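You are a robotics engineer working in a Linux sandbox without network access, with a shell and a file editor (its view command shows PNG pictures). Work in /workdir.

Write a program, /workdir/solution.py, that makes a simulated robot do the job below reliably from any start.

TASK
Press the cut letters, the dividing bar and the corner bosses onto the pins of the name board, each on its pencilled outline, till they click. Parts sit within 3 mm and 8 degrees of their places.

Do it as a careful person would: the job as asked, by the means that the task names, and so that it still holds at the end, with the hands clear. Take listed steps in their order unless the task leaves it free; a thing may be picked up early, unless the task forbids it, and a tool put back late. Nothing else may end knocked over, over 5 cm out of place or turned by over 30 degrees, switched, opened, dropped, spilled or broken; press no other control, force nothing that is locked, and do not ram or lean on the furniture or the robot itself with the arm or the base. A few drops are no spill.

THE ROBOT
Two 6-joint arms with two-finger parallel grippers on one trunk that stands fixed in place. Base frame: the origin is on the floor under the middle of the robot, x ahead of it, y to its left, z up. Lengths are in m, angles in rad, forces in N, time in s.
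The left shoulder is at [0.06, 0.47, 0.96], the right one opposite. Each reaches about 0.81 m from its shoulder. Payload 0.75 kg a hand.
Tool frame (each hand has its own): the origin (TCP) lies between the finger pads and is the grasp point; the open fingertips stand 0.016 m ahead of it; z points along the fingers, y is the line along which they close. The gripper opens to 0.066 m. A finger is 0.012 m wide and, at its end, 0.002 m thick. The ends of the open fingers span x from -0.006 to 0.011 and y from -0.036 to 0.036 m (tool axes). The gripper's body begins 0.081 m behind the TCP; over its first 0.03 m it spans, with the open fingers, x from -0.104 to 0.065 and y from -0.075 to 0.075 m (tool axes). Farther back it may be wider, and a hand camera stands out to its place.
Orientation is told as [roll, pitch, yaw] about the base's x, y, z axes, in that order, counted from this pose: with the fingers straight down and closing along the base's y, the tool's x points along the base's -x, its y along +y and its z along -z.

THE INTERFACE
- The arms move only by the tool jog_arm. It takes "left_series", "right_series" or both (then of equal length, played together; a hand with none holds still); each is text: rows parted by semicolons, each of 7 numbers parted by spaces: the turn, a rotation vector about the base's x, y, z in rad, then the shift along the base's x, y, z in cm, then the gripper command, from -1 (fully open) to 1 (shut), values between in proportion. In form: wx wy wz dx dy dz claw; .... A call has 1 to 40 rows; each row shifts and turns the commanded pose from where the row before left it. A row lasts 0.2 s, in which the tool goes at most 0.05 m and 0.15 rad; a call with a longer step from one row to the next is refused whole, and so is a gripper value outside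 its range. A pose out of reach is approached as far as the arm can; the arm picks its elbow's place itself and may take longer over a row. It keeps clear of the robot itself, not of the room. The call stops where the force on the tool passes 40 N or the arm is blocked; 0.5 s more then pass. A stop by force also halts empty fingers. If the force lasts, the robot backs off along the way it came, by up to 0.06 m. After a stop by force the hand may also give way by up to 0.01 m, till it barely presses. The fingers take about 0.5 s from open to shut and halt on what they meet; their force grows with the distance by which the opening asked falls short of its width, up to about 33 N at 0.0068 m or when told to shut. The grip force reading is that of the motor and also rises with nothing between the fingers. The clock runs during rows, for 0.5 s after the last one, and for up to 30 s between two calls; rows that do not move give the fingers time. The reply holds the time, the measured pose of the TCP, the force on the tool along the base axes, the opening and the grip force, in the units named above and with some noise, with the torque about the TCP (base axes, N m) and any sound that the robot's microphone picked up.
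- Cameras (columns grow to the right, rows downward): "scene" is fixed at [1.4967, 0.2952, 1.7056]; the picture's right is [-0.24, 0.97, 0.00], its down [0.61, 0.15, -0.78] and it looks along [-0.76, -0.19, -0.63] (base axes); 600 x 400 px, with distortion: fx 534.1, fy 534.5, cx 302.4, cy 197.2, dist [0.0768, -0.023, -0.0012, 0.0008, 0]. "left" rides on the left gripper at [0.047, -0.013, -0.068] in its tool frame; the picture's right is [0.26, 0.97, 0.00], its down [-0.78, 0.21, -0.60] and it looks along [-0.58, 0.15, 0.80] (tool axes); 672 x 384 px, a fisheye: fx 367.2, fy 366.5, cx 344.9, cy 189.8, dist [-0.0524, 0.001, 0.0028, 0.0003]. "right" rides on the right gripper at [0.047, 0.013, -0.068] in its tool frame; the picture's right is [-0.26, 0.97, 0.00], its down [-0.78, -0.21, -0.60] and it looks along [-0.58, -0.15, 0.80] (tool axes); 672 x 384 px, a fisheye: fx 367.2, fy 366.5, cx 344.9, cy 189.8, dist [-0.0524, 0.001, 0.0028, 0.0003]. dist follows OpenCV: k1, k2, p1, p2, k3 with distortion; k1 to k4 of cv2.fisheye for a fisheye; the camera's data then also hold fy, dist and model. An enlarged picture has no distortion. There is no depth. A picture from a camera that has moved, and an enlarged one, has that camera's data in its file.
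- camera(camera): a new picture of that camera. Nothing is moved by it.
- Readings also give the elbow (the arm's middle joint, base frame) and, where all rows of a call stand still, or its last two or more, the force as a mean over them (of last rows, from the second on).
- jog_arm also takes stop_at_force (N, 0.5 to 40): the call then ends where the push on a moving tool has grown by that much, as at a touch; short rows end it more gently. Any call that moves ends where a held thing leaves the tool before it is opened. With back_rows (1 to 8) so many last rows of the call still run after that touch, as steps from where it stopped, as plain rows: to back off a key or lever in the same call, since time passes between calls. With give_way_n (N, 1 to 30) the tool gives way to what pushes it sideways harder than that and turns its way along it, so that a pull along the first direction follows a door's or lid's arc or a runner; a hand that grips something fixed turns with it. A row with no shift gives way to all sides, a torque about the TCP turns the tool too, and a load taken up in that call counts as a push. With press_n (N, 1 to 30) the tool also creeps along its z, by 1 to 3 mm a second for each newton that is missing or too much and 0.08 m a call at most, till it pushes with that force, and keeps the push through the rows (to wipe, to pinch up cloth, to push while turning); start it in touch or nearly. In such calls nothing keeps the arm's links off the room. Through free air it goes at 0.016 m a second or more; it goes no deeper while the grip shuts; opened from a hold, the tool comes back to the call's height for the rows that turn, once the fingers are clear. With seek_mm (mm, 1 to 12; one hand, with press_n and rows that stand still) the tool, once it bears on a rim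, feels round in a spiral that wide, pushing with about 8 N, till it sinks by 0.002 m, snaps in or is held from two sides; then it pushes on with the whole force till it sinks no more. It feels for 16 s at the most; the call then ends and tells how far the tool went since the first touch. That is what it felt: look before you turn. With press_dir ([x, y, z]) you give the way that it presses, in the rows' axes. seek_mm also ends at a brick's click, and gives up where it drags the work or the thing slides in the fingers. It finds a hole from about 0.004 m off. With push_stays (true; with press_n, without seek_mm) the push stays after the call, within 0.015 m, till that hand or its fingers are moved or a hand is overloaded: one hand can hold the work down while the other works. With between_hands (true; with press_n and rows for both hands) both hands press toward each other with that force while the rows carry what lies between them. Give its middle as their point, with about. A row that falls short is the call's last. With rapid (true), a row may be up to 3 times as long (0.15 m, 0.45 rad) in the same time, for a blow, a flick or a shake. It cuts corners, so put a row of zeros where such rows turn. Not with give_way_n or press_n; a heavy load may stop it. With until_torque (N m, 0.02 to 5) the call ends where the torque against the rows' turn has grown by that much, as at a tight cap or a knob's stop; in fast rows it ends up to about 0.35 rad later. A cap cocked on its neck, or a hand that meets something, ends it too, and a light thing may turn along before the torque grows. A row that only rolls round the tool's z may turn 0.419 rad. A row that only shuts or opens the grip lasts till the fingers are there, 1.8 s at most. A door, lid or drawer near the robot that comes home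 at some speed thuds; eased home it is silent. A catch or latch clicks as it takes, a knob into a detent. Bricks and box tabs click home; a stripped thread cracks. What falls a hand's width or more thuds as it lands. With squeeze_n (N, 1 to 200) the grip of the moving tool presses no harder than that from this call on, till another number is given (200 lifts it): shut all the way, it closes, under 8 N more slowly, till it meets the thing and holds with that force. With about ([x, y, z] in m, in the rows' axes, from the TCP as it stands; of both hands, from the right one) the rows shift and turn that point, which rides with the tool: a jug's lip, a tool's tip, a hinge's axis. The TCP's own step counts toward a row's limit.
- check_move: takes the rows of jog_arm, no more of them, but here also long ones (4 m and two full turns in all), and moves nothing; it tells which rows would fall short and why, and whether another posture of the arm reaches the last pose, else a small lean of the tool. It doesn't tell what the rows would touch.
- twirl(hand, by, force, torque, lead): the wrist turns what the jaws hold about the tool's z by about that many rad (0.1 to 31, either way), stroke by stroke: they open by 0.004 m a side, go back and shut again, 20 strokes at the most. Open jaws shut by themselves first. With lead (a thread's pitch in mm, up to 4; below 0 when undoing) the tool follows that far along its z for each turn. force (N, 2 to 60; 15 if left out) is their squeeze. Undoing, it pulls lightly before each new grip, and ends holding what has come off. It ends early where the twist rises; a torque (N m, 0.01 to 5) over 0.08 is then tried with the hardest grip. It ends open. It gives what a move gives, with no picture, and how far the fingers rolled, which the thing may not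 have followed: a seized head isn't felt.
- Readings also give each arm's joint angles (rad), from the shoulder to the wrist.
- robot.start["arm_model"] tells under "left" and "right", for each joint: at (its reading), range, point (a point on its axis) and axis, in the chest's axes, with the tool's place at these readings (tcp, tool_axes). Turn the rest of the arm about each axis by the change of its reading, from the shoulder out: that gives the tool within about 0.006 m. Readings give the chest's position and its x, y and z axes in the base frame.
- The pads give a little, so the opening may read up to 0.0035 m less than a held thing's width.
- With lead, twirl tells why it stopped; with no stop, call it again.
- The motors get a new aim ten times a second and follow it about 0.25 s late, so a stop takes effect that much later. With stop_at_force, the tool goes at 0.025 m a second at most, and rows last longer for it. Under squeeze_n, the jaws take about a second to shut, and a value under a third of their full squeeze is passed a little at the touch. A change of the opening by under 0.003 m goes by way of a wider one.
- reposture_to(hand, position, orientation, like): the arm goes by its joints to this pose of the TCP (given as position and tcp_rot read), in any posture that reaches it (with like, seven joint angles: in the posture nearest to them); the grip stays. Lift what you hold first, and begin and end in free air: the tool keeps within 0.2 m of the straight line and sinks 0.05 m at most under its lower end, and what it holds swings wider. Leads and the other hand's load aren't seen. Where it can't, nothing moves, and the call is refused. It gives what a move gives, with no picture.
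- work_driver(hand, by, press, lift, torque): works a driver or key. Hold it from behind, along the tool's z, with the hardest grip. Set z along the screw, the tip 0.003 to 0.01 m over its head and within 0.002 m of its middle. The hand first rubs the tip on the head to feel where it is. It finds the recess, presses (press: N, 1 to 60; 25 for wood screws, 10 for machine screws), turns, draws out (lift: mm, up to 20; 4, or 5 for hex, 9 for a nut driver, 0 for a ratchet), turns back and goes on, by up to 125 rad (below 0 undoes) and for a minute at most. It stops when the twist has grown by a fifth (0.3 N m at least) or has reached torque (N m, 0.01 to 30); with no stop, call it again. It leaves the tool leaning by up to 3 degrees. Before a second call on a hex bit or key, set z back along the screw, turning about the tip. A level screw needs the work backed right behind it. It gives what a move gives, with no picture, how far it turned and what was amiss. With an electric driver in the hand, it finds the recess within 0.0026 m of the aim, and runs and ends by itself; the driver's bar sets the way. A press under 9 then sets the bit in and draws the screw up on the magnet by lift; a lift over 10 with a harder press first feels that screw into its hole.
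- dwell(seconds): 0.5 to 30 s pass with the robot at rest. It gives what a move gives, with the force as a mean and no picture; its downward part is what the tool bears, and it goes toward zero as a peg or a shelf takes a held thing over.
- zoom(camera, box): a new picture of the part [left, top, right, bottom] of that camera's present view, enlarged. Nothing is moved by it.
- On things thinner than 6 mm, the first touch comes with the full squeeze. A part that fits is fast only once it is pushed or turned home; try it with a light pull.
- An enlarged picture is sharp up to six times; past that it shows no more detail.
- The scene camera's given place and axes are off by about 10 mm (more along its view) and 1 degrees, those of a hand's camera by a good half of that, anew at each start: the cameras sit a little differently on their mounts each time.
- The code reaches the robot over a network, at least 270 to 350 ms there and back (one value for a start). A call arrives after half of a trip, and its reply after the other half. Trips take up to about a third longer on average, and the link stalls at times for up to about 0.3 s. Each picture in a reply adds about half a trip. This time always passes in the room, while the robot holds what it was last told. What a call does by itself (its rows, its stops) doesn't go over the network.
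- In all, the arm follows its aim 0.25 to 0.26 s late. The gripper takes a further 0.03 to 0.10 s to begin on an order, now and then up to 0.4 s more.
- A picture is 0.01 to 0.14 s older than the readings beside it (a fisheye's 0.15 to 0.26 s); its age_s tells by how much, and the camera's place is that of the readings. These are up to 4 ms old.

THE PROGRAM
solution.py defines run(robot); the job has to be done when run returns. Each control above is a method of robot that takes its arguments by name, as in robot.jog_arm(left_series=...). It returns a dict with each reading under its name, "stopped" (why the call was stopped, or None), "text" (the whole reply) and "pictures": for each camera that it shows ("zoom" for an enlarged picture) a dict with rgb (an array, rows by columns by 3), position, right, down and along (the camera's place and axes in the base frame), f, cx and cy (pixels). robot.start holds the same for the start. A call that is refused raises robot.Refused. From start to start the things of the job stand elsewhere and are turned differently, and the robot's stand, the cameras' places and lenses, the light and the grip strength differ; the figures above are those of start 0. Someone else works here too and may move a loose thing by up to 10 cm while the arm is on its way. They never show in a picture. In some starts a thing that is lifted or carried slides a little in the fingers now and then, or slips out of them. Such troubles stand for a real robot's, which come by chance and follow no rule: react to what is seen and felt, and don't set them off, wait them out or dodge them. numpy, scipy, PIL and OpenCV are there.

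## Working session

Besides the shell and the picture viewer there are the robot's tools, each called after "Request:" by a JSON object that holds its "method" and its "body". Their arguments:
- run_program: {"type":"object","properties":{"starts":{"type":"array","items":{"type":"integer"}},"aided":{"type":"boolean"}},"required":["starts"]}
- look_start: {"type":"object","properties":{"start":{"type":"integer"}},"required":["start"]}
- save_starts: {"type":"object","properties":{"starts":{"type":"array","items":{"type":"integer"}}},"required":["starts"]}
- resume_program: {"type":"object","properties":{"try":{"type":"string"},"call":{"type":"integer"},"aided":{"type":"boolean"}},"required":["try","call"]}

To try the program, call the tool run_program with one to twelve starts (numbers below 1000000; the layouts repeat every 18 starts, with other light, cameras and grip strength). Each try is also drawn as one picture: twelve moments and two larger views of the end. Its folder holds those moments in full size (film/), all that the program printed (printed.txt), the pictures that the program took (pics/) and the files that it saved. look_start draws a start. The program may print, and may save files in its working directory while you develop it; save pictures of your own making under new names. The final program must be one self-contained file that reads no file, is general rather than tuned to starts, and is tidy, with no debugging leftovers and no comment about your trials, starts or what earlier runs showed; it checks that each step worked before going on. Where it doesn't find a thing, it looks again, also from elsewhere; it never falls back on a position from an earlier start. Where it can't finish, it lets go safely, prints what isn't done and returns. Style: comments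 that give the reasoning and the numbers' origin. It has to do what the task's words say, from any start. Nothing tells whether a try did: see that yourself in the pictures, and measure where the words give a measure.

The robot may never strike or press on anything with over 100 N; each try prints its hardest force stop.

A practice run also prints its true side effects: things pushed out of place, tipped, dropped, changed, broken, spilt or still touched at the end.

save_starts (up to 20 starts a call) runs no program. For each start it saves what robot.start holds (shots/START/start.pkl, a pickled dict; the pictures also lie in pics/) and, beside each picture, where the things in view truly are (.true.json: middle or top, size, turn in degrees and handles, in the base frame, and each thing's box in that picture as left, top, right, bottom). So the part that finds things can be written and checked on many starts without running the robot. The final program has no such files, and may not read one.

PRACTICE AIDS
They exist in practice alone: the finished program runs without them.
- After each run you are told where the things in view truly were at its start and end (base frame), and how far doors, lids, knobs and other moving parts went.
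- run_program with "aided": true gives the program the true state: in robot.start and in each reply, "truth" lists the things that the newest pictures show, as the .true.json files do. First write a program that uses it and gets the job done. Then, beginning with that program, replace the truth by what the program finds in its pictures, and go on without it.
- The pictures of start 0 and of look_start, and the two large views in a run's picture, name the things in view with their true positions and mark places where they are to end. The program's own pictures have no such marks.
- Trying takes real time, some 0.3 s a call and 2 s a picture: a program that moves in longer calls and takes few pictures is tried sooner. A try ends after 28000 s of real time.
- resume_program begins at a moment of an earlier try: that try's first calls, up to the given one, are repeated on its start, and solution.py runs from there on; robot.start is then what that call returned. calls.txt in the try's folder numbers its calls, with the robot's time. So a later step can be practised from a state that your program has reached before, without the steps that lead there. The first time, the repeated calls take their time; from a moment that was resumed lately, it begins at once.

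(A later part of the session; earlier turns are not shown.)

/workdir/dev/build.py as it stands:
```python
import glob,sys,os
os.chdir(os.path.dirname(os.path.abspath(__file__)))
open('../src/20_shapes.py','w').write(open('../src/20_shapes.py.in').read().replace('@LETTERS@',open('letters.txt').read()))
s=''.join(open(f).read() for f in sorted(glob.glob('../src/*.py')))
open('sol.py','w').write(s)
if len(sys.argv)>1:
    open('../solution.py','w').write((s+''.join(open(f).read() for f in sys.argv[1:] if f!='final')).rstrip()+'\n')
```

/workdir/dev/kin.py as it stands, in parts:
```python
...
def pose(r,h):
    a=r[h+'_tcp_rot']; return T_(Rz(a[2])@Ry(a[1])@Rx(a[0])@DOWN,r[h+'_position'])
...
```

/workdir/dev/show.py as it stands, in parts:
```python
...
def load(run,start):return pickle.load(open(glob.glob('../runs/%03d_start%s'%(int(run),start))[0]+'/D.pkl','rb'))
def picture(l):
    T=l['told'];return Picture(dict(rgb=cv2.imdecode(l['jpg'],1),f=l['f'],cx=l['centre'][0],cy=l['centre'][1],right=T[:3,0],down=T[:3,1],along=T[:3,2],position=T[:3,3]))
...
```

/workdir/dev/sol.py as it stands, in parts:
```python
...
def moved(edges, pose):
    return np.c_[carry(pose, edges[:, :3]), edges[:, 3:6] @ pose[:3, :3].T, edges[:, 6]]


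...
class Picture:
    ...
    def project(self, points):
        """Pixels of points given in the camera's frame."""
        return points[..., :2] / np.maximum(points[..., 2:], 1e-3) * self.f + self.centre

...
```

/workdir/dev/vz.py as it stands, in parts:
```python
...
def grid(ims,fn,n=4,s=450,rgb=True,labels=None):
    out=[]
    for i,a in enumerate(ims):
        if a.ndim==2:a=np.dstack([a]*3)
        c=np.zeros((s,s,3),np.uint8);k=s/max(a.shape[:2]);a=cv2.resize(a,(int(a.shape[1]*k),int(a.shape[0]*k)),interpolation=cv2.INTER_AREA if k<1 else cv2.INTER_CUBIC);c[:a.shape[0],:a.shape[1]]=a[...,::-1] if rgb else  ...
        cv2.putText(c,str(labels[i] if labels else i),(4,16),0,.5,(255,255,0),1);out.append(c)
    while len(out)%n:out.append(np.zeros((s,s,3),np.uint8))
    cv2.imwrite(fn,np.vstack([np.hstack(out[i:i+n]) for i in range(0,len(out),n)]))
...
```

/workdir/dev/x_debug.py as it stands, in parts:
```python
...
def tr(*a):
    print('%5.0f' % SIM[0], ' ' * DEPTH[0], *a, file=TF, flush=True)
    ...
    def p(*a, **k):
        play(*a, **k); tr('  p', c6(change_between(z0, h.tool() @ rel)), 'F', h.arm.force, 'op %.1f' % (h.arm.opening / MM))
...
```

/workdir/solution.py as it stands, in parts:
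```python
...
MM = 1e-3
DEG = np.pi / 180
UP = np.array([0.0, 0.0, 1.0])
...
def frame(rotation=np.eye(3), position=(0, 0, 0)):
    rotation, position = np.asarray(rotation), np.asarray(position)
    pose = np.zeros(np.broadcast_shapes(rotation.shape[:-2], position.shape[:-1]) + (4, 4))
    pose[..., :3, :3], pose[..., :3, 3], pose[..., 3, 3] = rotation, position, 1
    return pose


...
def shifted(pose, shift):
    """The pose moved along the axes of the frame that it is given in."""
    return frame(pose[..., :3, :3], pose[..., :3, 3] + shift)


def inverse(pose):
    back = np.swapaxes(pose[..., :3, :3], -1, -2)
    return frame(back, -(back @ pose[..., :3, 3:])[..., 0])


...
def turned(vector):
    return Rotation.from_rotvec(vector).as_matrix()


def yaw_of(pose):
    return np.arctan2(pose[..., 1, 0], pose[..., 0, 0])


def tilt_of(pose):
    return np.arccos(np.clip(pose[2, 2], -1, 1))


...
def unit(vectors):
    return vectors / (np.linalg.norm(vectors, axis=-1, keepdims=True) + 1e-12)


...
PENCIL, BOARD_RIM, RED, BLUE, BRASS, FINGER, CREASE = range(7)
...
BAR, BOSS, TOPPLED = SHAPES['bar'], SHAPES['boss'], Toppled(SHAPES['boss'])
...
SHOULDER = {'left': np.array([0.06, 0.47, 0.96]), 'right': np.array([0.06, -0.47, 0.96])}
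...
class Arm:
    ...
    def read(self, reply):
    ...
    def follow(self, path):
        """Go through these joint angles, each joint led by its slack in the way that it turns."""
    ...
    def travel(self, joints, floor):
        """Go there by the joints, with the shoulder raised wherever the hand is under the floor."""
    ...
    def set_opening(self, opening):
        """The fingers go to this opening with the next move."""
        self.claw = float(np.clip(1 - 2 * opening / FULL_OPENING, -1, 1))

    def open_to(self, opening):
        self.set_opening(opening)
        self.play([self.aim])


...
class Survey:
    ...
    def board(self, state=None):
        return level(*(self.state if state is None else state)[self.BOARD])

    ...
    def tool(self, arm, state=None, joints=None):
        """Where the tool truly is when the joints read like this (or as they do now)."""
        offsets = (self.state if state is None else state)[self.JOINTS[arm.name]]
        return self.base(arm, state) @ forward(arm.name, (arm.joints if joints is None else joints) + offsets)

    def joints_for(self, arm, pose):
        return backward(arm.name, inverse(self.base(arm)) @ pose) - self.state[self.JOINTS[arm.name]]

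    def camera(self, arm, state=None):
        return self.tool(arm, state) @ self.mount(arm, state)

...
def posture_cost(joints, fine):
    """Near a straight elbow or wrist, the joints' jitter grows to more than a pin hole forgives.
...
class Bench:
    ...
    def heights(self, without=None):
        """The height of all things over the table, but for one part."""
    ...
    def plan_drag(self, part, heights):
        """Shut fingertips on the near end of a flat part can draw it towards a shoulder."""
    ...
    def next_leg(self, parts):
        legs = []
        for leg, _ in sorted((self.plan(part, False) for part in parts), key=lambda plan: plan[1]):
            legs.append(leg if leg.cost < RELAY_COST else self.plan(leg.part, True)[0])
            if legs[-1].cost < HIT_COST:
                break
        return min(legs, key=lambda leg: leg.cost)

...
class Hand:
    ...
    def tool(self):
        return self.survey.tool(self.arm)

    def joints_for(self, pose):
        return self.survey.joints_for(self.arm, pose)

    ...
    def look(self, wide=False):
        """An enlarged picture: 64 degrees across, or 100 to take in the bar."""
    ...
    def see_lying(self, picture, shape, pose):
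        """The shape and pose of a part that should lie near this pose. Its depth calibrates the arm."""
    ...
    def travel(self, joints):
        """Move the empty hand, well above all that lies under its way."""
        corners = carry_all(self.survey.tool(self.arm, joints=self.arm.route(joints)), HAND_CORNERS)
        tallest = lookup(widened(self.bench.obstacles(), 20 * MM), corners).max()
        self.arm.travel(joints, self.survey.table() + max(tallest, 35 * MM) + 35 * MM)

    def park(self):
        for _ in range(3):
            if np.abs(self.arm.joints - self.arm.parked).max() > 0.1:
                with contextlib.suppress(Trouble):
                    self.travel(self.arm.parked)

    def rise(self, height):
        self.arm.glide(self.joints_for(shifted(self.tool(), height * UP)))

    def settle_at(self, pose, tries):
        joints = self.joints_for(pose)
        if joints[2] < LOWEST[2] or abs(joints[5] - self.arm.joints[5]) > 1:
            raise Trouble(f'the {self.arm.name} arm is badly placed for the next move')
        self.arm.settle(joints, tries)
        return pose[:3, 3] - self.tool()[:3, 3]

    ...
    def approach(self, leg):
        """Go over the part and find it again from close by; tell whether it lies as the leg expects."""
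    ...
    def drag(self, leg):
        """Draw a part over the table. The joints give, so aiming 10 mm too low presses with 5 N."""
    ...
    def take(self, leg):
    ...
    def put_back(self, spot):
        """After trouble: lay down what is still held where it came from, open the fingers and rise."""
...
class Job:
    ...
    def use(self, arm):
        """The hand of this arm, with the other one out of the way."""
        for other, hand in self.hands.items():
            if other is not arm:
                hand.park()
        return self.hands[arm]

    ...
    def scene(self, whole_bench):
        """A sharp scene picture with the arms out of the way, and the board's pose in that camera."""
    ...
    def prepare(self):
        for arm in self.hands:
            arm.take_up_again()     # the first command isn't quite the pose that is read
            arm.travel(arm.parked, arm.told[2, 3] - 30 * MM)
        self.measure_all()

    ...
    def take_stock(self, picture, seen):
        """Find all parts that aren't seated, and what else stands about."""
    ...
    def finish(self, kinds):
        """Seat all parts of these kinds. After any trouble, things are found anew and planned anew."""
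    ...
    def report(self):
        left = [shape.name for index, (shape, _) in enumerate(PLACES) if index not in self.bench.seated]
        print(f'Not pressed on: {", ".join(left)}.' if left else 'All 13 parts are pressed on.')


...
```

```bash
cd /workdir/dev; cat > x_topple.py <<'E'

# dev harness: drags, then own deliberate drops and topples of the bosses, then the normal recovery
def truth_of(robot, what):
    t = robot.camera(camera='scene').get('truth') or []
    t = t['things'] if isinstance(t, dict) else t
    return [([round(v * 1e3) for v in k['centre']], k['yaw'], k['tilt']) for k in t if what in k['name']]
def _run0(robot):
    job = Job(robot); job.prepare(); b = job.bench
    far = sorted([p for p in b.loose if p.shape.kind != BRASS], key=lambda p: -min(np.linalg.norm((p.pose[:3, 3] - s)[:2]) for s in SHOULDER.values()))
    for part in far[:DRAGS]:
        leg = b.plan_drag(part, b.heights(part)); tr('DRAG', part.shape.name, leg.cost)
        if leg.cost > 30: continue
        before = part.pose; want = (job.survey.board() @ leg.goal - before)[:2, 3]
        hand = job.use(leg.arm)
        try:
            hand.approach(leg); before = part.pose; hand.drag(leg); tr('  F', hand.arm.force)
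            hand.travel(hand.joints_for(shifted(job.survey.board() @ leg.goal @ leg.grip, 0.04 * UP)))
            _, part.pose = hand.see_lying(hand.look(), part.shape, job.survey.board() @ leg.goal)
            tr('DRAGGED', want * 1e3, (part.pose - before)[:3, 3] * 1e3, yaw_of(inverse(before) @ part.pose) / DEG)
        except Trouble as e: tr('DRAG trouble', e)
    if DRAGS: job.take_stock(*job.scene(True))
    for i, part in enumerate([p for p in b.loose if p.shape is BOSS]):
        leg = b.next_leg([part]); hand = job.use(leg.arm); arm = hand.arm
        try:
            if not hand.approach(leg): continue
            hand.take(leg); hand.rise(46 * MM)
            t = hand.tool(); way = unit((SHOULDER[arm.name] - t[:3, 3]) * (1, 1, 0))
            if i < 2:
                arm.set_opening(0.04); arm.follow(hand.joints_for(shifted(t, np.outer([0.02, 0.04], way))))
            else:
                c = frame(position=(t @ hand.held)[:3, 3] + 8 * MM * UP)
                turn = 72 * DEG if i == 2 else 55 * DEG
                path = [shifted(c @ frame(turned(t[:3, 1] * a * turn)) @ inverse(c) @ t, way * a * 0.0) for a in np.linspace(0.1, 1, 14)]
                if tilt_of(path[0]) < tilt_of(t): path = [c @ frame(turned(-t[:3, 1] * a * turn)) @ inverse(c) @ t for a in np.linspace(0.1, 1, 14)]
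                q = hand.joints_for(np.array(path)); ok = np.isfinite(posture_cost(q, False))
                q = q[:len(q) if ok.all() else max(ok.argmin(), 1)]; tr('TURN', len(q))
                arm.follow(q)
                if i == 2: hand.settle_at(shifted(hand.tool(), -35 * MM * UP), 1)
                arm.open_to(0.04)
            hand.part = hand.held = None; hand.rise(0.02)
        except Trouble as e:
            tr('TOPPLE trouble', e); hand.put_back(leg.start)
    job.take_stock(*job.scene(True)); tr('TRUTH', truth_of(robot, 'boss'))
    job.missing = lambda m=job.missing: m()
    job.finish({BRASS})
    for hand in job.hands.values(): hand.park()
    job.report()
DRAGS = 2
E
python3 build.py x_debug.py x_topple.py; python3 -c "import ast;ast.parse(open('../solution.py').read())"; cat show.py
```

```text
import sys,pickle,glob
from sol import *;from vz import *
def load(run,start):return pickle.load(open(glob.glob('../runs/%03d_start%s'%(int(run),start))[0]+'/D.pkl','rb'))
def picture(l):
    T=l['told'];return Picture(dict(rgb=cv2.imdecode(l['jpg'],1),f=l['f'],cx=l['centre'][0],cy=l['centre'][1],right=T[:3,0],down=T[:3,1],along=T[:3,2],position=T[:3,3]))
if __name__=='__main__':
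    ims=[];lab=[];n=int(sys.argv[2])
    for spec in sys.argv[3:]:
        st,sel=spec.split(':');L=load(sys.argv[1],st)
        for i in eval('np.r_[%s]'%sel.replace('-',':')):
            if i>=len(L):break
            l=L[i];E=[moved(e,T) for e,T in l['fits']]
            ims.append(overlay(picture(l),np.vstack(E) if E else np.zeros((0,7)),np.eye(4)));lab.append('%s:%d t%s'%(st,i,l['tag']))
    grid(ims,'../v/a.png',n,1900//n if n>2 else 900*(3-n),labels=lab)
```

Request:
{"method": "run_program", "body": {"starts": [46,18,21,25], "aided": true}}

```text
start 46: the program ran to its end; ended at 1412 s after 711 calls; force stops 1, the hardest at 40 N; side effects: none; picture: runs/028_start46/film.png
truly, at the start (base frame, m): name board middle [0.451, 0.17, 0.75], turned -93.0 degrees; cut letter middle [0.54, -0.31, 0.746], turned 149.0 degrees; cut letter middle [0.525, 0.56, 0.746], turned -177.0 degrees; cut letter middle [0.47, -0.13, 0.746], turned 79.0 degrees; cut letter middle [0.486, -0.055, 0.746], turned -83.0 degrees; cut letter middle [0.629, 0.035, 0.746], turned 115.0 degrees; cut letter middle [0.624, 0.329, 0.747], turned -142.0 degrees; cut letter middle [0.585, 0.404, 0.746], turned 2.0 degrees; cut letter middle [0.408, 0.427, 0.746], turned -11.0 degrees; dividing bar middle [0.47, -0.239, 0.746], turned -3.0 degrees; corner boss middle [0.569, -0.101, 0.748], turned 59.0 degrees; corner boss middle [0.394, -0.042, 0.748], turned 106.0 degrees; corner boss middle [0.384, 0.512, 0.748], turned -74.0 degrees; corner boss middle [0.458, 0.467, 0.748], turned -114.0 degrees; clip jaw middle [0.62, 0.487, 0.754], turned to -0.0 degrees (shut 0.0, open 40.0); binder clip middle [0.625, 0.485, 0.748], turned 160.0 degrees
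truly, at the end (base frame, m): name board middle [0.452, 0.169, 0.75], turned -93.0 degrees; cut letter middle [0.54, -0.31, 0.746], turned 149.0 degrees; cut letter middle [0.525, 0.56, 0.746], turned -177.0 degrees; cut letter middle [0.47, -0.13, 0.746], turned 79.0 degrees; cut letter middle [0.464, -0.032, 0.746], turned -84.0 degrees; cut letter middle [0.603, 0.05, 0.746], turned 119.0 degrees; cut letter middle [0.624, 0.329, 0.747], turned -142.0 degrees; cut letter middle [0.585, 0.404, 0.746], turned 2.0 degrees; cut letter middle [0.417, 0.362, 0.746], turned -15.0 degrees; dividing bar middle [0.47, -0.239, 0.746], turned -3.0 degrees; corner boss middle [0.535, -0.086, 0.749], turned 98.0 degrees; corner boss middle [0.365, 0.027, 0.761], turned 118.0 degrees; corner boss middle [0.38, 0.319, 0.761], turned -108.0 degrees; corner boss middle [0.539, 0.311, 0.761], turned -162.0 degrees
truly, parts that move: clip jaw turns from 0 (shut) to 40 (open) degrees: -0 at the start, -0 to -0 on the way, -0 at the end
Trying again: the boss did not go onto its pins.
Letting go where it is: the right arm stopped: stopped in row 4 (right hand): the force on the tool passed its limit at 40 N (the readings are from after the stop); the commanded pose is now the measured one.
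Trying again: the right camera shows no toppled boss where it was.
Trying again: the right camera shows no toppled boss where it was.
Trying again: the right camera shows no toppled boss where it was.
Trying again: the right camera shows no boss where it was.
Trying again: the right camera shows no boss where it was.
Not pressed on: aa, na, o, da, ni, la, ya, o, bar, boss.
sim 1403 real 1422

start 18: the program ran to its end; ended at 1236 s after 560 calls; force stops 1, the hardest at 40 N; side effects: none; picture: runs/028_start18/film.png
truly, at the start (base frame, m): name board middle [0.557, 0.036, 0.75], turned -90.0 degrees; cut letter middle [0.716, -0.356, 0.746], turned 5.0 degrees; cut letter middle [0.532, 0.263, 0.746], turned -163.0 degrees; cut letter middle [0.725, -0.198, 0.746], turned -67.0 degrees; cut letter middle [0.612, -0.195, 0.746], turned -147.0 degrees; cut letter middle [0.622, -0.328, 0.746], turned -179.0 degrees; cut letter middle [0.623, 0.477, 0.746], turned -13.0 degrees; cut letter middle [0.612, 0.268, 0.746], turned -93.0 degrees; cut letter middle [0.564, 0.374, 0.746], turned -154.0 degrees; dividing bar middle [0.477, -0.326, 0.746], turned 81.0 degrees; corner boss middle [0.5, -0.157, 0.748], turned 83.0 degrees; corner boss middle [0.564, -0.336, 0.748], turned -151.0 degrees; corner boss middle [0.647, 0.398, 0.748], turned -154.0 degrees; corner boss middle [0.682, 0.17, 0.748], turned -7.0 degrees
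truly, at the end (base frame, m): name board middle [0.557, 0.036, 0.75], turned -89.0 degrees; cut letter middle [0.683, -0.361, 0.746], turned 4.0 degrees; cut letter middle [0.532, 0.263, 0.746], turned -163.0 degrees; cut letter middle [0.723, -0.201, 0.746], turned -68.0 degrees; cut letter middle [0.612, -0.195, 0.746], turned -147.0 degrees; cut letter middle [0.622, -0.328, 0.746], turned -179.0 degrees; cut letter middle [0.623, 0.477, 0.746], turned -13.0 degrees; cut letter middle [0.612, 0.268, 0.746], turned -93.0 degrees; cut letter middle [0.564, 0.374, 0.746], turned -154.0 degrees; dividing bar middle [0.477, -0.326, 0.746], turned 81.0 degrees; corner boss middle [0.513, -0.397, 0.749], turned -21.0 degrees; corner boss middle [0.48, -0.111, 0.761], turned -115.0 degrees; corner boss middle [0.475, 0.181, 0.761], turned -161.0 degrees; corner boss middle [0.635, 0.184, 0.761], turned 4.0 degrees
truly, parts that move: clip jaw turns from 0 (shut) to 40 (open) degrees: -0 at the start, -0 to -0 on the way, -0 at the end
Trying again: the right camera shows no toppled boss where it was.
Trying again: the right camera shows no toppled boss where it was.
Trying again: the right camera shows no toppled boss where it was.
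Trying again: the right camera shows no toppled boss where it was.
Trying again: the boss met something above its spot.
Letting go where it is: the boss met something above its spot.
Trying again: the right camera shows no boss where it was.
Not pressed on: aa, na, o, da, ni, la, ya, o, bar, boss.
sim 1227 real 1222

start 21: the program ran to its end; ended at 845 s after 425 calls; force stops 0; side effects: none; picture: runs/028_start21/film.png
truly, at the start (base frame, m): name board middle [0.424, 0.184, 0.75], turned -93.0 degrees; cut letter middle [0.32, -0.117, 0.746], turned 8.0 degrees; cut letter middle [0.501, 0.459, 0.746], turned 80.0 degrees; cut letter middle [0.431, -0.129, 0.746], turned 20.0 degrees; cut letter middle [0.337, -0.269, 0.746], turned -108.0 degrees; cut letter middle [0.431, -0.032, 0.746], turned -159.0 degrees; cut letter middle [0.337, 0.417, 0.746], turned -26.0 degrees; cut letter middle [0.429, 0.541, 0.746], turned 3.0 degrees; cut letter middle [0.332, 0.544, 0.746], turned 45.0 degrees; dividing bar middle [0.402, -0.183, 0.746], turned 0.0 degrees; corner boss middle [0.319, -0.019, 0.748], turned 8.0 degrees; corner boss middle [0.532, -0.263, 0.748], turned -162.0 degrees; corner boss middle [0.402, 0.417, 0.748], turned 115.0 degrees; corner boss middle [0.497, 0.382, 0.748], turned -149.0 degrees; clip jaw middle [0.57, 0.537, 0.754], turned to -0.0 degrees (shut 0.0, open 40.0); set square middle [0.593, 0.376, 0.741], turned 102.0 degrees
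truly, at the end (base frame, m): name board middle [0.423, 0.183, 0.75], turned -93.0 degrees; cut letter middle [0.32, -0.117, 0.746], turned 8.0 degrees; cut letter middle [0.501, 0.459, 0.746], turned 80.0 degrees; cut letter middle [0.423, -0.126, 0.746], turned 15.0 degrees; cut letter middle [0.381, -0.316, 0.746], turned -109.0 degrees; cut letter middle [0.431, -0.032, 0.746], turned -159.0 degrees; cut letter middle [0.337, 0.417, 0.746], turned -26.0 degrees; cut letter middle [0.429, 0.541, 0.746], turned 3.0 degrees; cut letter middle [0.332, 0.544, 0.746], turned 45.0 degrees; dividing bar middle [0.402, -0.183, 0.746], turned 0.0 degrees; corner boss middle [0.335, 0.042, 0.761], turned 160.0 degrees; corner boss middle [0.495, 0.033, 0.761], turned -52.0 degrees; corner boss middle [0.352, 0.334, 0.761], turned 91.0 degrees; corner boss middle [0.512, 0.324, 0.761], turned -162.0 degrees
truly, parts that move: clip jaw turns from 0 (shut) to 40 (open) degrees: -0 at the start, -0 to -0 on the way, -0 at the end
Not pressed on: aa, na, o, da, ni, la, ya, o, bar.
sim 845 real 806

start 25: the program ran to its end; ended at 1011 s after 474 calls; force stops 0; side effects: none; picture: runs/028_start25/film.png
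truly, at the start (base frame, m): name board middle [0.503, 0.079, 0.75], turned 94.0 degrees; cut letter middle [0.478, -0.21, 0.746], turned -84.0 degrees; cut letter middle [0.471, 0.515, 0.746], turned 7.0 degrees; cut letter middle [0.548, -0.216, 0.746], turned -79.0 degrees; cut letter middle [0.55, -0.135, 0.746], turned -86.0 degrees; cut letter middle [0.664, -0.098, 0.746], turned -17.0 degrees; cut letter middle [0.424, 0.372, 0.746], turned -63.0 degrees; cut letter middle [0.525, 0.38, 0.746], turned -169.0 degrees; cut letter middle [0.652, 0.346, 0.746], turned -77.0 degrees; dividing bar middle [0.488, -0.332, 0.746], turned -138.0 degrees; corner boss middle [0.451, -0.129, 0.748], turned -23.0 degrees; corner boss middle [0.627, -0.271, 0.748], turned -103.0 degrees; corner boss middle [0.522, 0.29, 0.748], turned -76.0 degrees; corner boss middle [0.552, 0.46, 0.748], turned 103.0 degrees
truly, at the end (base frame, m): name board middle [0.513, 0.106, 0.75], turned 93.0 degrees; cut letter middle [0.478, -0.21, 0.746], turned -84.0 degrees; cut letter middle [0.471, 0.515, 0.746], turned 7.0 degrees; cut letter middle [0.548, -0.216, 0.746], turned -79.0 degrees; cut letter middle [0.55, -0.135, 0.746], turned -86.0 degrees; cut letter middle [0.634, -0.112, 0.746], turned -14.0 degrees; cut letter middle [0.424, 0.372, 0.746], turned -63.0 degrees; cut letter middle [0.525, 0.38, 0.746], turned -169.0 degrees; cut letter middle [0.649, 0.348, 0.746], turned -78.0 degrees; dividing bar middle [0.488, -0.332, 0.746], turned -138.0 degrees; corner boss middle [0.442, -0.044, 0.761], turned -36.0 degrees; corner boss middle [0.601, -0.035, 0.761], turned 52.0 degrees; corner boss middle [0.585, 0.256, 0.761], turned 63.0 degrees; corner boss middle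 [0.425, 0.247, 0.761], turned 66.0 degrees
truly, parts that move: clip jaw turns from 0 (shut) to 40 (open) degrees: -0 at the start, -0 to -0 on the way, -0 at the end
Not pressed on: aa, na, o, da, ni, la, ya, o, bar.
sim 1011 real 898
```

```bash
cd /workdir/runs; for s in 46 18 21 25; do echo "#### $s"; grep -E "DRAG|TOPPLE|TURN|TRUTH|REPLAN|=====|search \[4\]|!! carry_out|HEARD|stock" 028_start$s/trace.txt | sed -E "s/\('(aa|na|o|da|ni|la|ya|bar)'[^)]*\),? ?//g" | cut -c1-200 | awk 'BEGIN{n=0} {print}' | head -70; done 2>&1 | head -150
```

```text
#### 46
  115   take_stock 
  115     stock [('boss', 453, 470, 743, 0), ('boss', 380, 515, 743, 0), ('boss', 564, -98, 742, 0), ('boss', 389, -39, 743, 0), ] missing [] board [  446.25   172.97   754.78 -1631.51]
  115  DRAG ni 10.112863380642478
  181  DRAGGED [-31.74  24.35] [-27.    15.35  -0.45] 3.3430042114578473
  181  DRAG da 10.92005364561158
  215  DRAGGED [-25.09  31.15] [-22.83  23.43  -0.24] -0.39453774245195666
  222  take_stock 
  222    stock [('boss', 454, 470, 742, 0), ('boss', 380, 515, 742, 0), ('boss', 389, -40, 742, 0), ('boss', 564, -99, 742, 0), ] missing [] board [  446.91   171.38   754.24 -1633.6 ]
  268      search [4] 0.98 80 [ 0.04 -0.03  0.04  4.28 -3.98 -0.75]
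  268      search [4] 0.44 40 [   0.06    0.01 -160.36   -1.3    -0.69   -1.36]
  287      search [4] 0.98 81 [ 0.06 -0.02  0.05  4.61 -3.99 -0.8 ]
  287      search [4] 0.44 40 [  -0.03   -0.06 -122.17   -0.68   -1.38   -1.76]
  310      search [4] 0.89 74 [-0.    0.08  0.03 -2.73 -1.53 -0.98]
  310      search [4] 0.43 39 [  0.24  -0.2  170.67  -1.66   0.21  -0.79]
  323  TURN 4
  345      search [4] 0.95 79 [ 0.02 -0.03 -0.   -0.22  1.85  0.47]
  345      search [4] 0.45 41 [  0.01   0.04 -43.18   1.21  -1.1   -0.49]
  357  TURN 3
  370  take_stock 
  370    stock [('boss', 453, 470, 742, 0), ('boss', 381, 515, 742, 0), ('boss', 393, -34, 742, 0), ('boss', 532, -102, 742, 0), ] missing [] board [  446.91   171.38   754.24 -1633.6 ]
  370  TRUTH [([534, -97, 749], 105.0, 163), ([398, -36, 748], 106.0, 0), ([385, 512, 748], -74.0, 0), ([458, 468, 748], -114.0, 0)]
  370  carry_out ===== left boss cost 0.1 place 11 from [381.03 514.69 742.07] to [-146.  -80.    0.] lean 30 real 434
  417       search [4] 0.98 81 [ 0.06 -0.03  0.05  4.33 -4.12 -0.85]
  417       search [4] 0.44 40 [   0.     -0.02 -140.29   -1.09   -1.04   -1.56]
  467     HEARD snap STOP None
  474  carry_out ===== left boss cost 0.1 place 9 from [453.3  470.12 742.06] to [-146.   80.    0.] lean 30 real 491
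  481       search [4] 0.98 80 [-0.01 -0.02  0.1  -4.26 -6.22 -0.32]
  481       search [4] 0.46 42 [ 0.04 -0.04 93.47 -0.12  1.6  -0.71]
  554     HEARD snap STOP None
  561  carry_out ===== left boss cost 0.2 place 12 from [392.91 -34.09 742.04] to [146. -80.   0.] lean 30 real 567
  566       search [4] 0.90 74 [-0.02  0.07 -0.03 -2.07 -2.24 -1.47]
  566       search [4] 0.43 38 [  0.23  -0.2  171.09  -1.64   0.14  -0.78]
  615     HEARD snap STOP None
  622  carry_out ===== right boss cost 1.5 place 10 from [ 531.82 -102.32  742.18] to [146.  80.   0.] lean 39 real 621
  639       search [4] 0.72 58 [-0.25 -0.28 -0.36  7.61  7.7   7.23]
  639       search [4] 0.46 42 [ -0.    -0.03 -55.76   1.1   -1.07  -1.04]
  656        search [4] 0.99 53 [ 0.   -0.    0.   -1.71 -0.42 14.61]
  891   !! carry_out the boss did not go onto its pins
  905      HEARD None STOP stopped in row 4 (right hand): the force on the tool passed its limit at 40 N (the readings are from after the stop); the commanded pose is now the measured one
  917  take_stock 
  917    stock [('boss', 534, -90, 743, 0), ] missing [] board [  445.46   173.71   754.83 -1613.56]
  917  carry_out ===== right boss cost 5.7 place 10 from [533.98 -90.27 742.82] to [146.  80.   0.] lean 39 real 935
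  962       search [4] 0.24 19 [-0.02 -0.02  0.07 10.66  7.97  1.59]
  962       search [4] 0.37 33 [ 0.    0.03 16.35 -2.21 -0.51  0.38]
  962   !! carry_out the right camera shows no toppled boss where it was
  972  take_stock 
  972    stock [('boss', 534, -90, 743, 0), ] missing [] board [  445.46   173.71   754.83 -1613.56]
  972  carry_out ===== right boss cost 9.4 place 10 from [534.   -90.33 742.82] to [146.  80.   0.] lean 43 real 1000
 1022       search [4] 0.27 22 [-0.   -0.23 -0.02 -2.65 12.85  3.21]
 1022       search [4] 0.33 30 [ 0.01  0.03 48.24 -0.82 -1.31  0.52]
 1022   !! carry_out the right camera shows no toppled boss where it was
 1138   take_stock 
 1138     stock [('boss', 533, -90, 743, 0), ] missing [] board [  445.87   172.39   755.   -1618.65]
 1138  carry_out ===== right boss cost 11.7 place 10 from [532.89 -89.82 742.97] to [146.  80.   0.] lean 39 real 1145
 1183       search [4] 0.27 22 [-0.14 -0.09  0.03  8.69  6.4   3.89]
 1183       search [4] 0.38 35 [-0.    0.04 15.3  -1.75 -0.5   0.1 ]
 1183   !! carry_out the right camera shows no toppled boss where it was
 1194  take_stock 
 1194    stock [('boss', 533, -90, 743, 0), ] missing [] board [  445.87   172.39   755.   -1618.65]
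 1194  carry_out ===== right boss cost 13.8 place None from [532.83 -89.69 742.99] to [251.22 -73.94 -12.  ] lean 24 real 1217
 1238       search [4] 0.27 22 [ 0.04 -0.05  0.37 -8.7  10.77  1.1 ]
 1238       search [4] 0.31 28 [  0.    -0.01 -76.93   0.26  -1.7    0.41]
 1238   !! carry_out the right camera shows no boss where it was
 1248  take_stock 
 1248    stock [('boss', 533, -90, 743, 0), ] missing [] board [  445.87   172.39   755.   -1618.65]
 1248  carry_out ===== right boss cost 16.0 place None from [532.86 -89.73 742.98] to [206.27 -76.09 -12.  ] lean 10 real 1285
 1294       search [4] 0.39 32 [-0.35 -0.03 -0.35  7.71  5.49  9.22]
 1294       search [4] 0.31 28 [ -0.    -0.03 -61.32   0.72  -1.4   -0.12]
 1294   !! carry_out the right camera shows no boss where it was
 1403   take_stock 
#### 18
  115   take_stock 
  115     stock [('boss', 496, -152, 741, 0), ('boss', 561, -331, 741, 0), ('boss', 639, 404, 741, 0), ('boss', 675, 176, 741, 0)] missing [] board [  551.56    40.98   753.29 -1559.81]
  115  DRAG o 17.407993062342843
  173  DRAG trouble the right camera shows no o where it was
  173  DRAG aa 10.477727598687672
  194  DRAGGED [-39.34  -7.24] [-33.64  -5.77  -0.08] -0.825438471823683
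  206  take_stock 
  206    stock [('boss', 561, -331, 741, 0), ('boss', 639, 404, 741, 0), ('boss', 496, -152, 741, 0), ('boss', 675, 176, 741, 0)] missing [] board [  551.25    40.53   753.29 -1560.27]
  244      search [4] 0.97 80 [ 0.    0.02  0.03 -1.26  0.28 -0.77]
  244      search [4] 0.44 40 [ -0.    -0.02 116.49  -0.64   1.38  -1.08]
  272      search [4] 0.96 80 [-0.02 -0.01 -0.02 -0.38 -0.52 -0.75]
  272      search [4] 0.45 41 [   0.13    0.1  -161.56   -1.5    -0.67   -0.87]
  300      search [4] 0.95 78 [-0.01  0.02  0.01 -1.77 -0.41 -0.74]
  300      search [4] 0.43 39 [ -0.12   0.08 154.42  -1.46   0.72  -0.6 ]
  312  TURN 12
  339      search [4] 0.96 78 [ 0.02  0.01 -0.01 -0.43  0.71 -0.45]
  339      search [4] 0.44 40 [   0.02    0.01 -137.68   -0.95   -1.23   -1.01]
  351  TURN 2
  363  take_stock 
  418    stock [('boss', 561, -332, 741, 0), ('boss', 636, 405, 741, 0), ('boss', 668, 178, 741, 0), ('boss', 483, -140, 741, 0)] missing [] board [  551.25    40.53   753.29 -1560.27]
  418  TRUTH [([488, -140, 748], 3.0, 180), ([564, -337, 748], -151.0, 0), ([644, 399, 748], -154.0, 0), ([675, 172, 748], -8.0, 0)]
  418  carry_out ===== right boss cost 0.2 place 12 from [ 561.5  -331.67  741.25] to [146. -80.   0.] lean 30 real 446
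  435       search [4] 0.96 79 [-0.    0.02  0.02 -1.12  0.57 -0.75]
  435       search [4] 0.42 38 [ -0.04   0.04 133.27  -1.06   1.12  -0.6 ]
  479     HEARD snap STOP None
  486  carry_out ===== left boss cost 0.2 place 11 from [636.19 405.01 741.18] to [-146.  -80.    0.] lean 30 real 503
  501       search [4] 0.97 80 [-0.06 -0.01 -0.03 -0.94 -0.23 -1.42]
  501       search [4] 0.45 41 [   0.05    0.05 -152.95   -1.29   -0.9    -1.21]
  554     HEARD snap STOP None
  560  carry_out ===== left boss cost 0.6 place 9 from [668.35 178.17 741.13] to [-146.   80.    0.] lean 30 real 570
  575       search [4] 0.94 77 [ 0.02  0.02 -0.03  1.06  1.37 -0.8 ]
  575       search [4] 0.44 40 [   0.07    0.04 -157.54   -1.38   -0.83   -0.9 ]
  633     HEARD snap STOP None
  640  carry_out ===== right boss cost 2.8 place 10 from [ 483.34 -140.12  740.88] to [146.  80.   0.] lean 39 real 638
  657       search [4] 0.38 31 [ 0.05 -0.07  0.09  4.85  0.48  3.95]
  657       search [4] 0.43 39 [ 0.   -0.02 -4.1   1.61 -0.08 -0.4 ]
  657   !! carry_out the right camera shows no toppled boss where it was
  667  take_stock 
  725    stock [('boss', 487, -139, 741, 0)] missing [] board [  553.85    42.07   752.95 -1538.36]
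  725  carry_out ===== right boss cost 6.8 place 10 from [ 486.6  -139.02  740.73] to [146.  80.   0.] lean 39 real 726
  742       search [4] 0.36 29 [ 0.06 -0.06  0.05  2.66  3.25  3.23]
  742       search [4] 0.43 39 [ 0.   -0.   -8.29  1.63 -0.18 -0.17]
  742   !! carry_out the right camera shows no toppled boss where it was
  752  take_stock 
  809    stock [('boss', 486, -139, 741, 0)] missing [] board [  553.85    42.07   752.95 -1538.36]
  809  carry_out ===== right boss cost 10.2 place 10 from [ 486.29 -139.    740.66] to [146.  80.   0.] lean 46 real 813
  826       search [4] 0.30 24 [ 0.03 -0.14 -0.01  4.44  0.55  3.37]
  826       search [4] 0.39 35 [ -0.    -0.02 -34.55   0.69  -0.96  -0.19]
  826   !! carry_out the right camera shows no toppled boss where it was
  940   take_stock 
  995     stock [('boss', 485, -140, 741, 0)] missing [] board [  552.6     41.05   753.18 -1544.71]
  995  carry_out ===== right boss cost 12.5 place 10 from [ 484.58 -140.12  740.9 ] to [146.  80.   0.] lean 39 real 963
 1012       search [4] 0.36 29 [ 0.01 -0.08  0.01  4.13  1.48  4.46]
 1012       search [4] 0.42 38 [ 0.    0.   -9.01  1.6  -0.24 -0.12]
 1012   !! carry_out the right camera shows no toppled boss where it was
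 1021  take_stock 
 1077    stock [('boss', 484, -140, 741, 0)] missing [] board [  552.6     41.05   753.18 -1544.71]
 1077  carry_out ===== right boss cost 15.6 place None from [ 484.41 -139.59  740.81] to [429.79 -53.83 -12.  ] lean 24 real 1045
 1094       search [4] 0.60 49 [ 0.09  0.04 -0.14  1.08 -2.93  6.52]
 1094       search [4] 0.42 38 [  0.01  -0.02 -60.16   0.78  -1.31  -0.21]
 1115      search [4] 0.99 55 [ 0.    0.   -0.    1.05 -0.48 10.07]
 1126  carry_out ===== right boss cost 7.6 place None from [ 513.91 -389.34  741.18] to [429.79 -53.83 -12.  ] lean 24 real 1076
 1132       search [4] 0.82 67 [ 0.52  0.41 -0.4  -0.66 -0.56  7.83]
 1132       search [4] 0.45 41 [  0.01  -0.04 -55.01   0.77  -1.37  -0.02]
 1148      search [4] 0.99 53 [ 0.   -0.   -0.    1.05 -0.4   8.97]
 1156   !! carry_out the boss met something above its spot
 1169      HEARD None STOP stopped in row 1 (right hand): the force on the tool passed its limit at 40 N (the readings are from after the stop); the commanded pose is now the measured one
 1178  take_stock 
 1178    stock [('boss', 509, -397, 741, 0)] missing [] board [  552.6     41.05   753.18 -1544.71]
 1178  carry_out ===== right boss cost 9.8 place None from [ 508.89 -397.24  741.07] to [384.81 -52.66 -12.  ] lean 10 real 1156
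#### 21
  115   take_stock 
  115     stock [('boss', 391, 415, 742, 0), ('boss', 487, 380, 742, 0), ('boss', 529, -264, 742, 0), ('boss', 313, -23, 742, 0)] missing [] board [  416.23   181.47   754.44 -1617.18]
  115  DRAG ni inf
  115  DRAG o 10.237872768680468
  165  DRAG trouble the left camera shows no o where it was
  173  take_stock 
  173    stock [('boss', 390, 415, 742, 0), ('boss', 487, 380, 742, 0), ('boss', 529, -264, 742, 0), ('boss', 313, -23, 742, 0)] missing [] board [  417.13   181.52   754.25 -1617.75]
```

```bash
cd /workdir/runs; for s in 21 25; do echo "#### $s"; grep -E "DRAG|TOPPLE|TURN|TRUTH|REPLAN|=====|!! carry_out|stock " 028_start$s/trace.txt | sed -E "s/\('(aa|na|o|da|ni|la|ya|bar)'[^)]*\),? ?//g" | grep -v take_stock| cut -c1-200 ; done; grep -n -B3 "search \[4\] 0.[2-7][0-9] [0-9]* \[[^]]* [3-9]\.[0-9]*\]" 028_start46/trace.txt 028_start18/trace.txt | grep pic | head -20
```

```text
#### 21
  115     stock [('boss', 391, 415, 742, 0), ('boss', 487, 380, 742, 0), ('boss', 529, -264, 742, 0), ('boss', 313, -23, 742, 0)] missing [] board [  416.23   181.47   754.44 -1617.18]
  115  DRAG ni inf
  115  DRAG o 10.237872768680468
  165  DRAG trouble the left camera shows no o where it was
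  173    stock [('boss', 390, 415, 742, 0), ('boss', 487, 380, 742, 0), ('boss', 529, -264, 742, 0), ('boss', 313, -23, 742, 0)] missing [] board [  417.13   181.52   754.25 -1617.75]
  269  TURN 11
  304  TURN 14
  318    stock [('boss', 393, 416, 742, 0), ('boss', 486, 380, 742, 0), ('boss', 531, -268, 742, 0), ('boss', 321, -46, 742, 0)] missing [] board [  417.13   181.52   754.25 -1617.75]
  318  TRUTH [([327, -42, 749], -58.0, 86), ([536, -264, 749], 156.0, 87), ([404, 418, 748], 114.0, 0), ([496, 381, 748], -149.0, 0)]
  318  carry_out ===== left boss cost 0.1 place 11 from [392.9  415.87 742.2 ] to [-146.  -80.    0.] lean 30 real 361
  413  carry_out ===== left boss cost 0.1 place 9 from [485.52 379.54 742.17] to [-146.   80.    0.] lean 30 real 428
  467  carry_out ===== right boss cost 0.2 place 12 from [321.06 -45.55 742.13] to [146. -80.   0.] lean 30 real 484
  480     REPLAN toppled boss [324.45 -45.97 742.13] 40.591394692140035
  480  carry_out ===== right boss cost 0.2 place 12 from [ 530.76 -268.11  742.21] to [146. -80.   0.] lean 30 real 492
  486     REPLAN toppled boss [ 530.33 -268.73  742.21] -118.93930684312676
  486  carry_out ===== right toppled boss cost 5.3 place None from [324.45 -45.97 742.13] to [436.87 -23.23 -12.  ] lean 30 real 513
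  540  carry_out ===== right boss cost 0.1 place 12 from [ 375.   -255.    741.97] to [146. -80.   0.] lean 30 real 547
  547     REPLAN toppled boss [ 374.86 -255.39  741.97] -158.71025421581476
  547  carry_out ===== right toppled boss cost 0.2 place None from [ 374.86 -255.39  741.97] to [426.46 -26.08  -5.84] lean 30 real 553
  581  carry_out ===== right boss cost 0.1 place 12 from [ 372.67 -244.46  741.97] to [146. -80.   0.] lean 30 real 579
  658  carry_out ===== right toppled boss cost 5.3 place None from [ 530.33 -268.73  742.21] to [433.28  20.24 -12.  ] lean 24 real 658
  703  carry_out ===== right boss cost 1.1 place 10 from [ 420.   -255.    741.66] to [146.  80.   0.] lean 39 real 685
  709     REPLAN toppled boss [ 420.2  -255.02  741.66] -60.44740084349985
  709  carry_out ===== right toppled boss cost 0.2 place None from [ 420.2  -255.02  741.66] to [422.39  18.08  -5.84] lean 30 real 691
  739  carry_out ===== right boss cost 1.1 place 10 from [ 418.35 -244.03  741.66] to [146.  80.   0.] lean 39 real 715
#### 25
  236     stock [('boss', 554, 457, 742, 0), ('boss', 445, -131, 742, 0), ('boss', 522, 287, 742, 0), ('boss', 619, -276, 742, 0), ] missing [] board [ 514.33  102.93  754.48 1626.34]
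  236  DRAG ni 10.169056012712346
  292  DRAGGED [-34.09 -20.92] [-30.79 -17.04   0.01] 2.9981534635623097
  292  DRAG o 10.936387674558086
  329  DRAG trouble the left camera shows no o where it was
  339    stock [('boss', 554, 457, 742, 0), ('boss', 445, -131, 742, 0), ('boss', 522, 287, 742, 0), ('boss', 619, -276, 742, 0), ] missing [] board [ 513.68  100.79  754.38 1624.56]
  444  TURN 14
  480  TURN 8
  493    stock [('boss', 550, 457, 742, 0), ('boss', 442, -130, 742, 0), ('boss', 523, 274, 742, 0), ('boss', 611, -221, 742, 0)] missing [] board [ 513.68  100.79  754.38 1624.56]
  493  TRUTH [([448, -128, 748], -23.0, 0), ([619, -217, 749], -170.0, 86), ([523, 277, 749], -71.0, 88), ([548, 460, 748], 104.0, 0)]
  493  carry_out ===== left boss cost 0.1 place 10 from [549.9  456.73 742.29] to [146.  80.   0.] lean 30 real 504
  586  carry_out ===== right boss cost 0.2 place 9 from [ 441.66 -130.46  742.35] to [-146.   80.    0.] lean 30 real 561
  676  carry_out ===== left boss cost 0.2 place 12 from [522.77 273.87 742.24] to [146. -80.   0.] lean 30 real 637
  693     REPLAN toppled boss [525.42 274.92 742.24] 20.47601240787359
  693  carry_out ===== right boss cost 3.4 place 11 from [ 611.27 -221.39  742.21] to [-146.  -80.    0.] lean 39 real 647
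  708     REPLAN toppled boss [ 613.33 -221.76  742.21] 90.85529326839337
  708  carry_out ===== right toppled boss cost 0.2 place None from [ 613.33 -221.76  742.21] to [-315.96  -91.2    -6.14] lean 30 real 655
  749  carry_out ===== right boss cost 3.4 place 11 from [ 616.99 -211.23  742.51] to [-146.  -80.    0.] lean 39 real 687
  835  carry_out ===== left toppled boss cost 6.3 place None from [525.42 274.92 742.24] to [321.64  34.02 -12.  ] lean 30 real 772
  887  carry_out ===== left boss cost 0.1 place 12 from [465.   420.   742.51] to [146. -80.   0.] lean 30 real 808
  893     REPLAN toppled boss [463.44 422.14 742.51] -103.25062242761965
  893  carry_out ===== left toppled boss cost 0.2 place None from [463.44 422.14 742.51] to [334.59  32.51  -5.84] lean 30 real 813
  929  carry_out ===== left boss cost 0.1 place 12 from [466.   432.99 742.51] to [146. -80.   0.] lean 30 real 838
028_start46/trace.txt-329-  639      pic 34
028_start46/trace.txt-619- 1022      pic 50
028_start46/trace.txt-675- 1183      pic 58
028_start46/trace.txt-703- 1294      pic 62
028_start18/trace.txt-346-  657      pic 38
028_start18/trace.txt-388-  742      pic 44
028_start18/trace.txt-430-  826      pic 50
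028_start18/trace.txt-510- 1012      pic 62
028_start18/trace.txt-552- 1094      pic 68
```

```bash
cd /workdir/dev; cat > crop.py <<'E'
import sys,pickle,glob
from show import *
ims=[];lab=[];n=int(sys.argv[2]);H=int(sys.argv[3])
for spec in sys.argv[4:]:
    st,sel=spec.split(':');L=load(sys.argv[1],st)
    for i in eval('np.r_[%s]'%sel.replace('-',':')):
        l=L[i];p=picture(l);e,T=l['fits'][0];c=p.project(moved(e,T)[:,:3]).mean(0).astype(int)
        im=np.uint8(p.rgb);im=np.pad(im,((H,H),(H,H),(0,0)))[c[1]:c[1]+2*H,c[0]:c[0]+2*H]
        ims.append(im);lab.append('%s:%d'%(st,i))
grid(ims,'../v/a.png',n,1600//n,labels=lab)
E
grep -A1 "pic " ../runs/028_start21/trace.txt | grep -B1 "search \[4\]" | grep pic | awk '{print $1,$3}' | tr '\n' ';'; python3 crop.py 28 5 110 46:34,35,50,58,62 18:38,44,50,68,69,30
```

```text
208 10;228 11;257 12;292 13;353 15;419 20;480 25;486 26;509 27;547 28;553 29;589 30;680 35;709 36;714 37;744 38;
```

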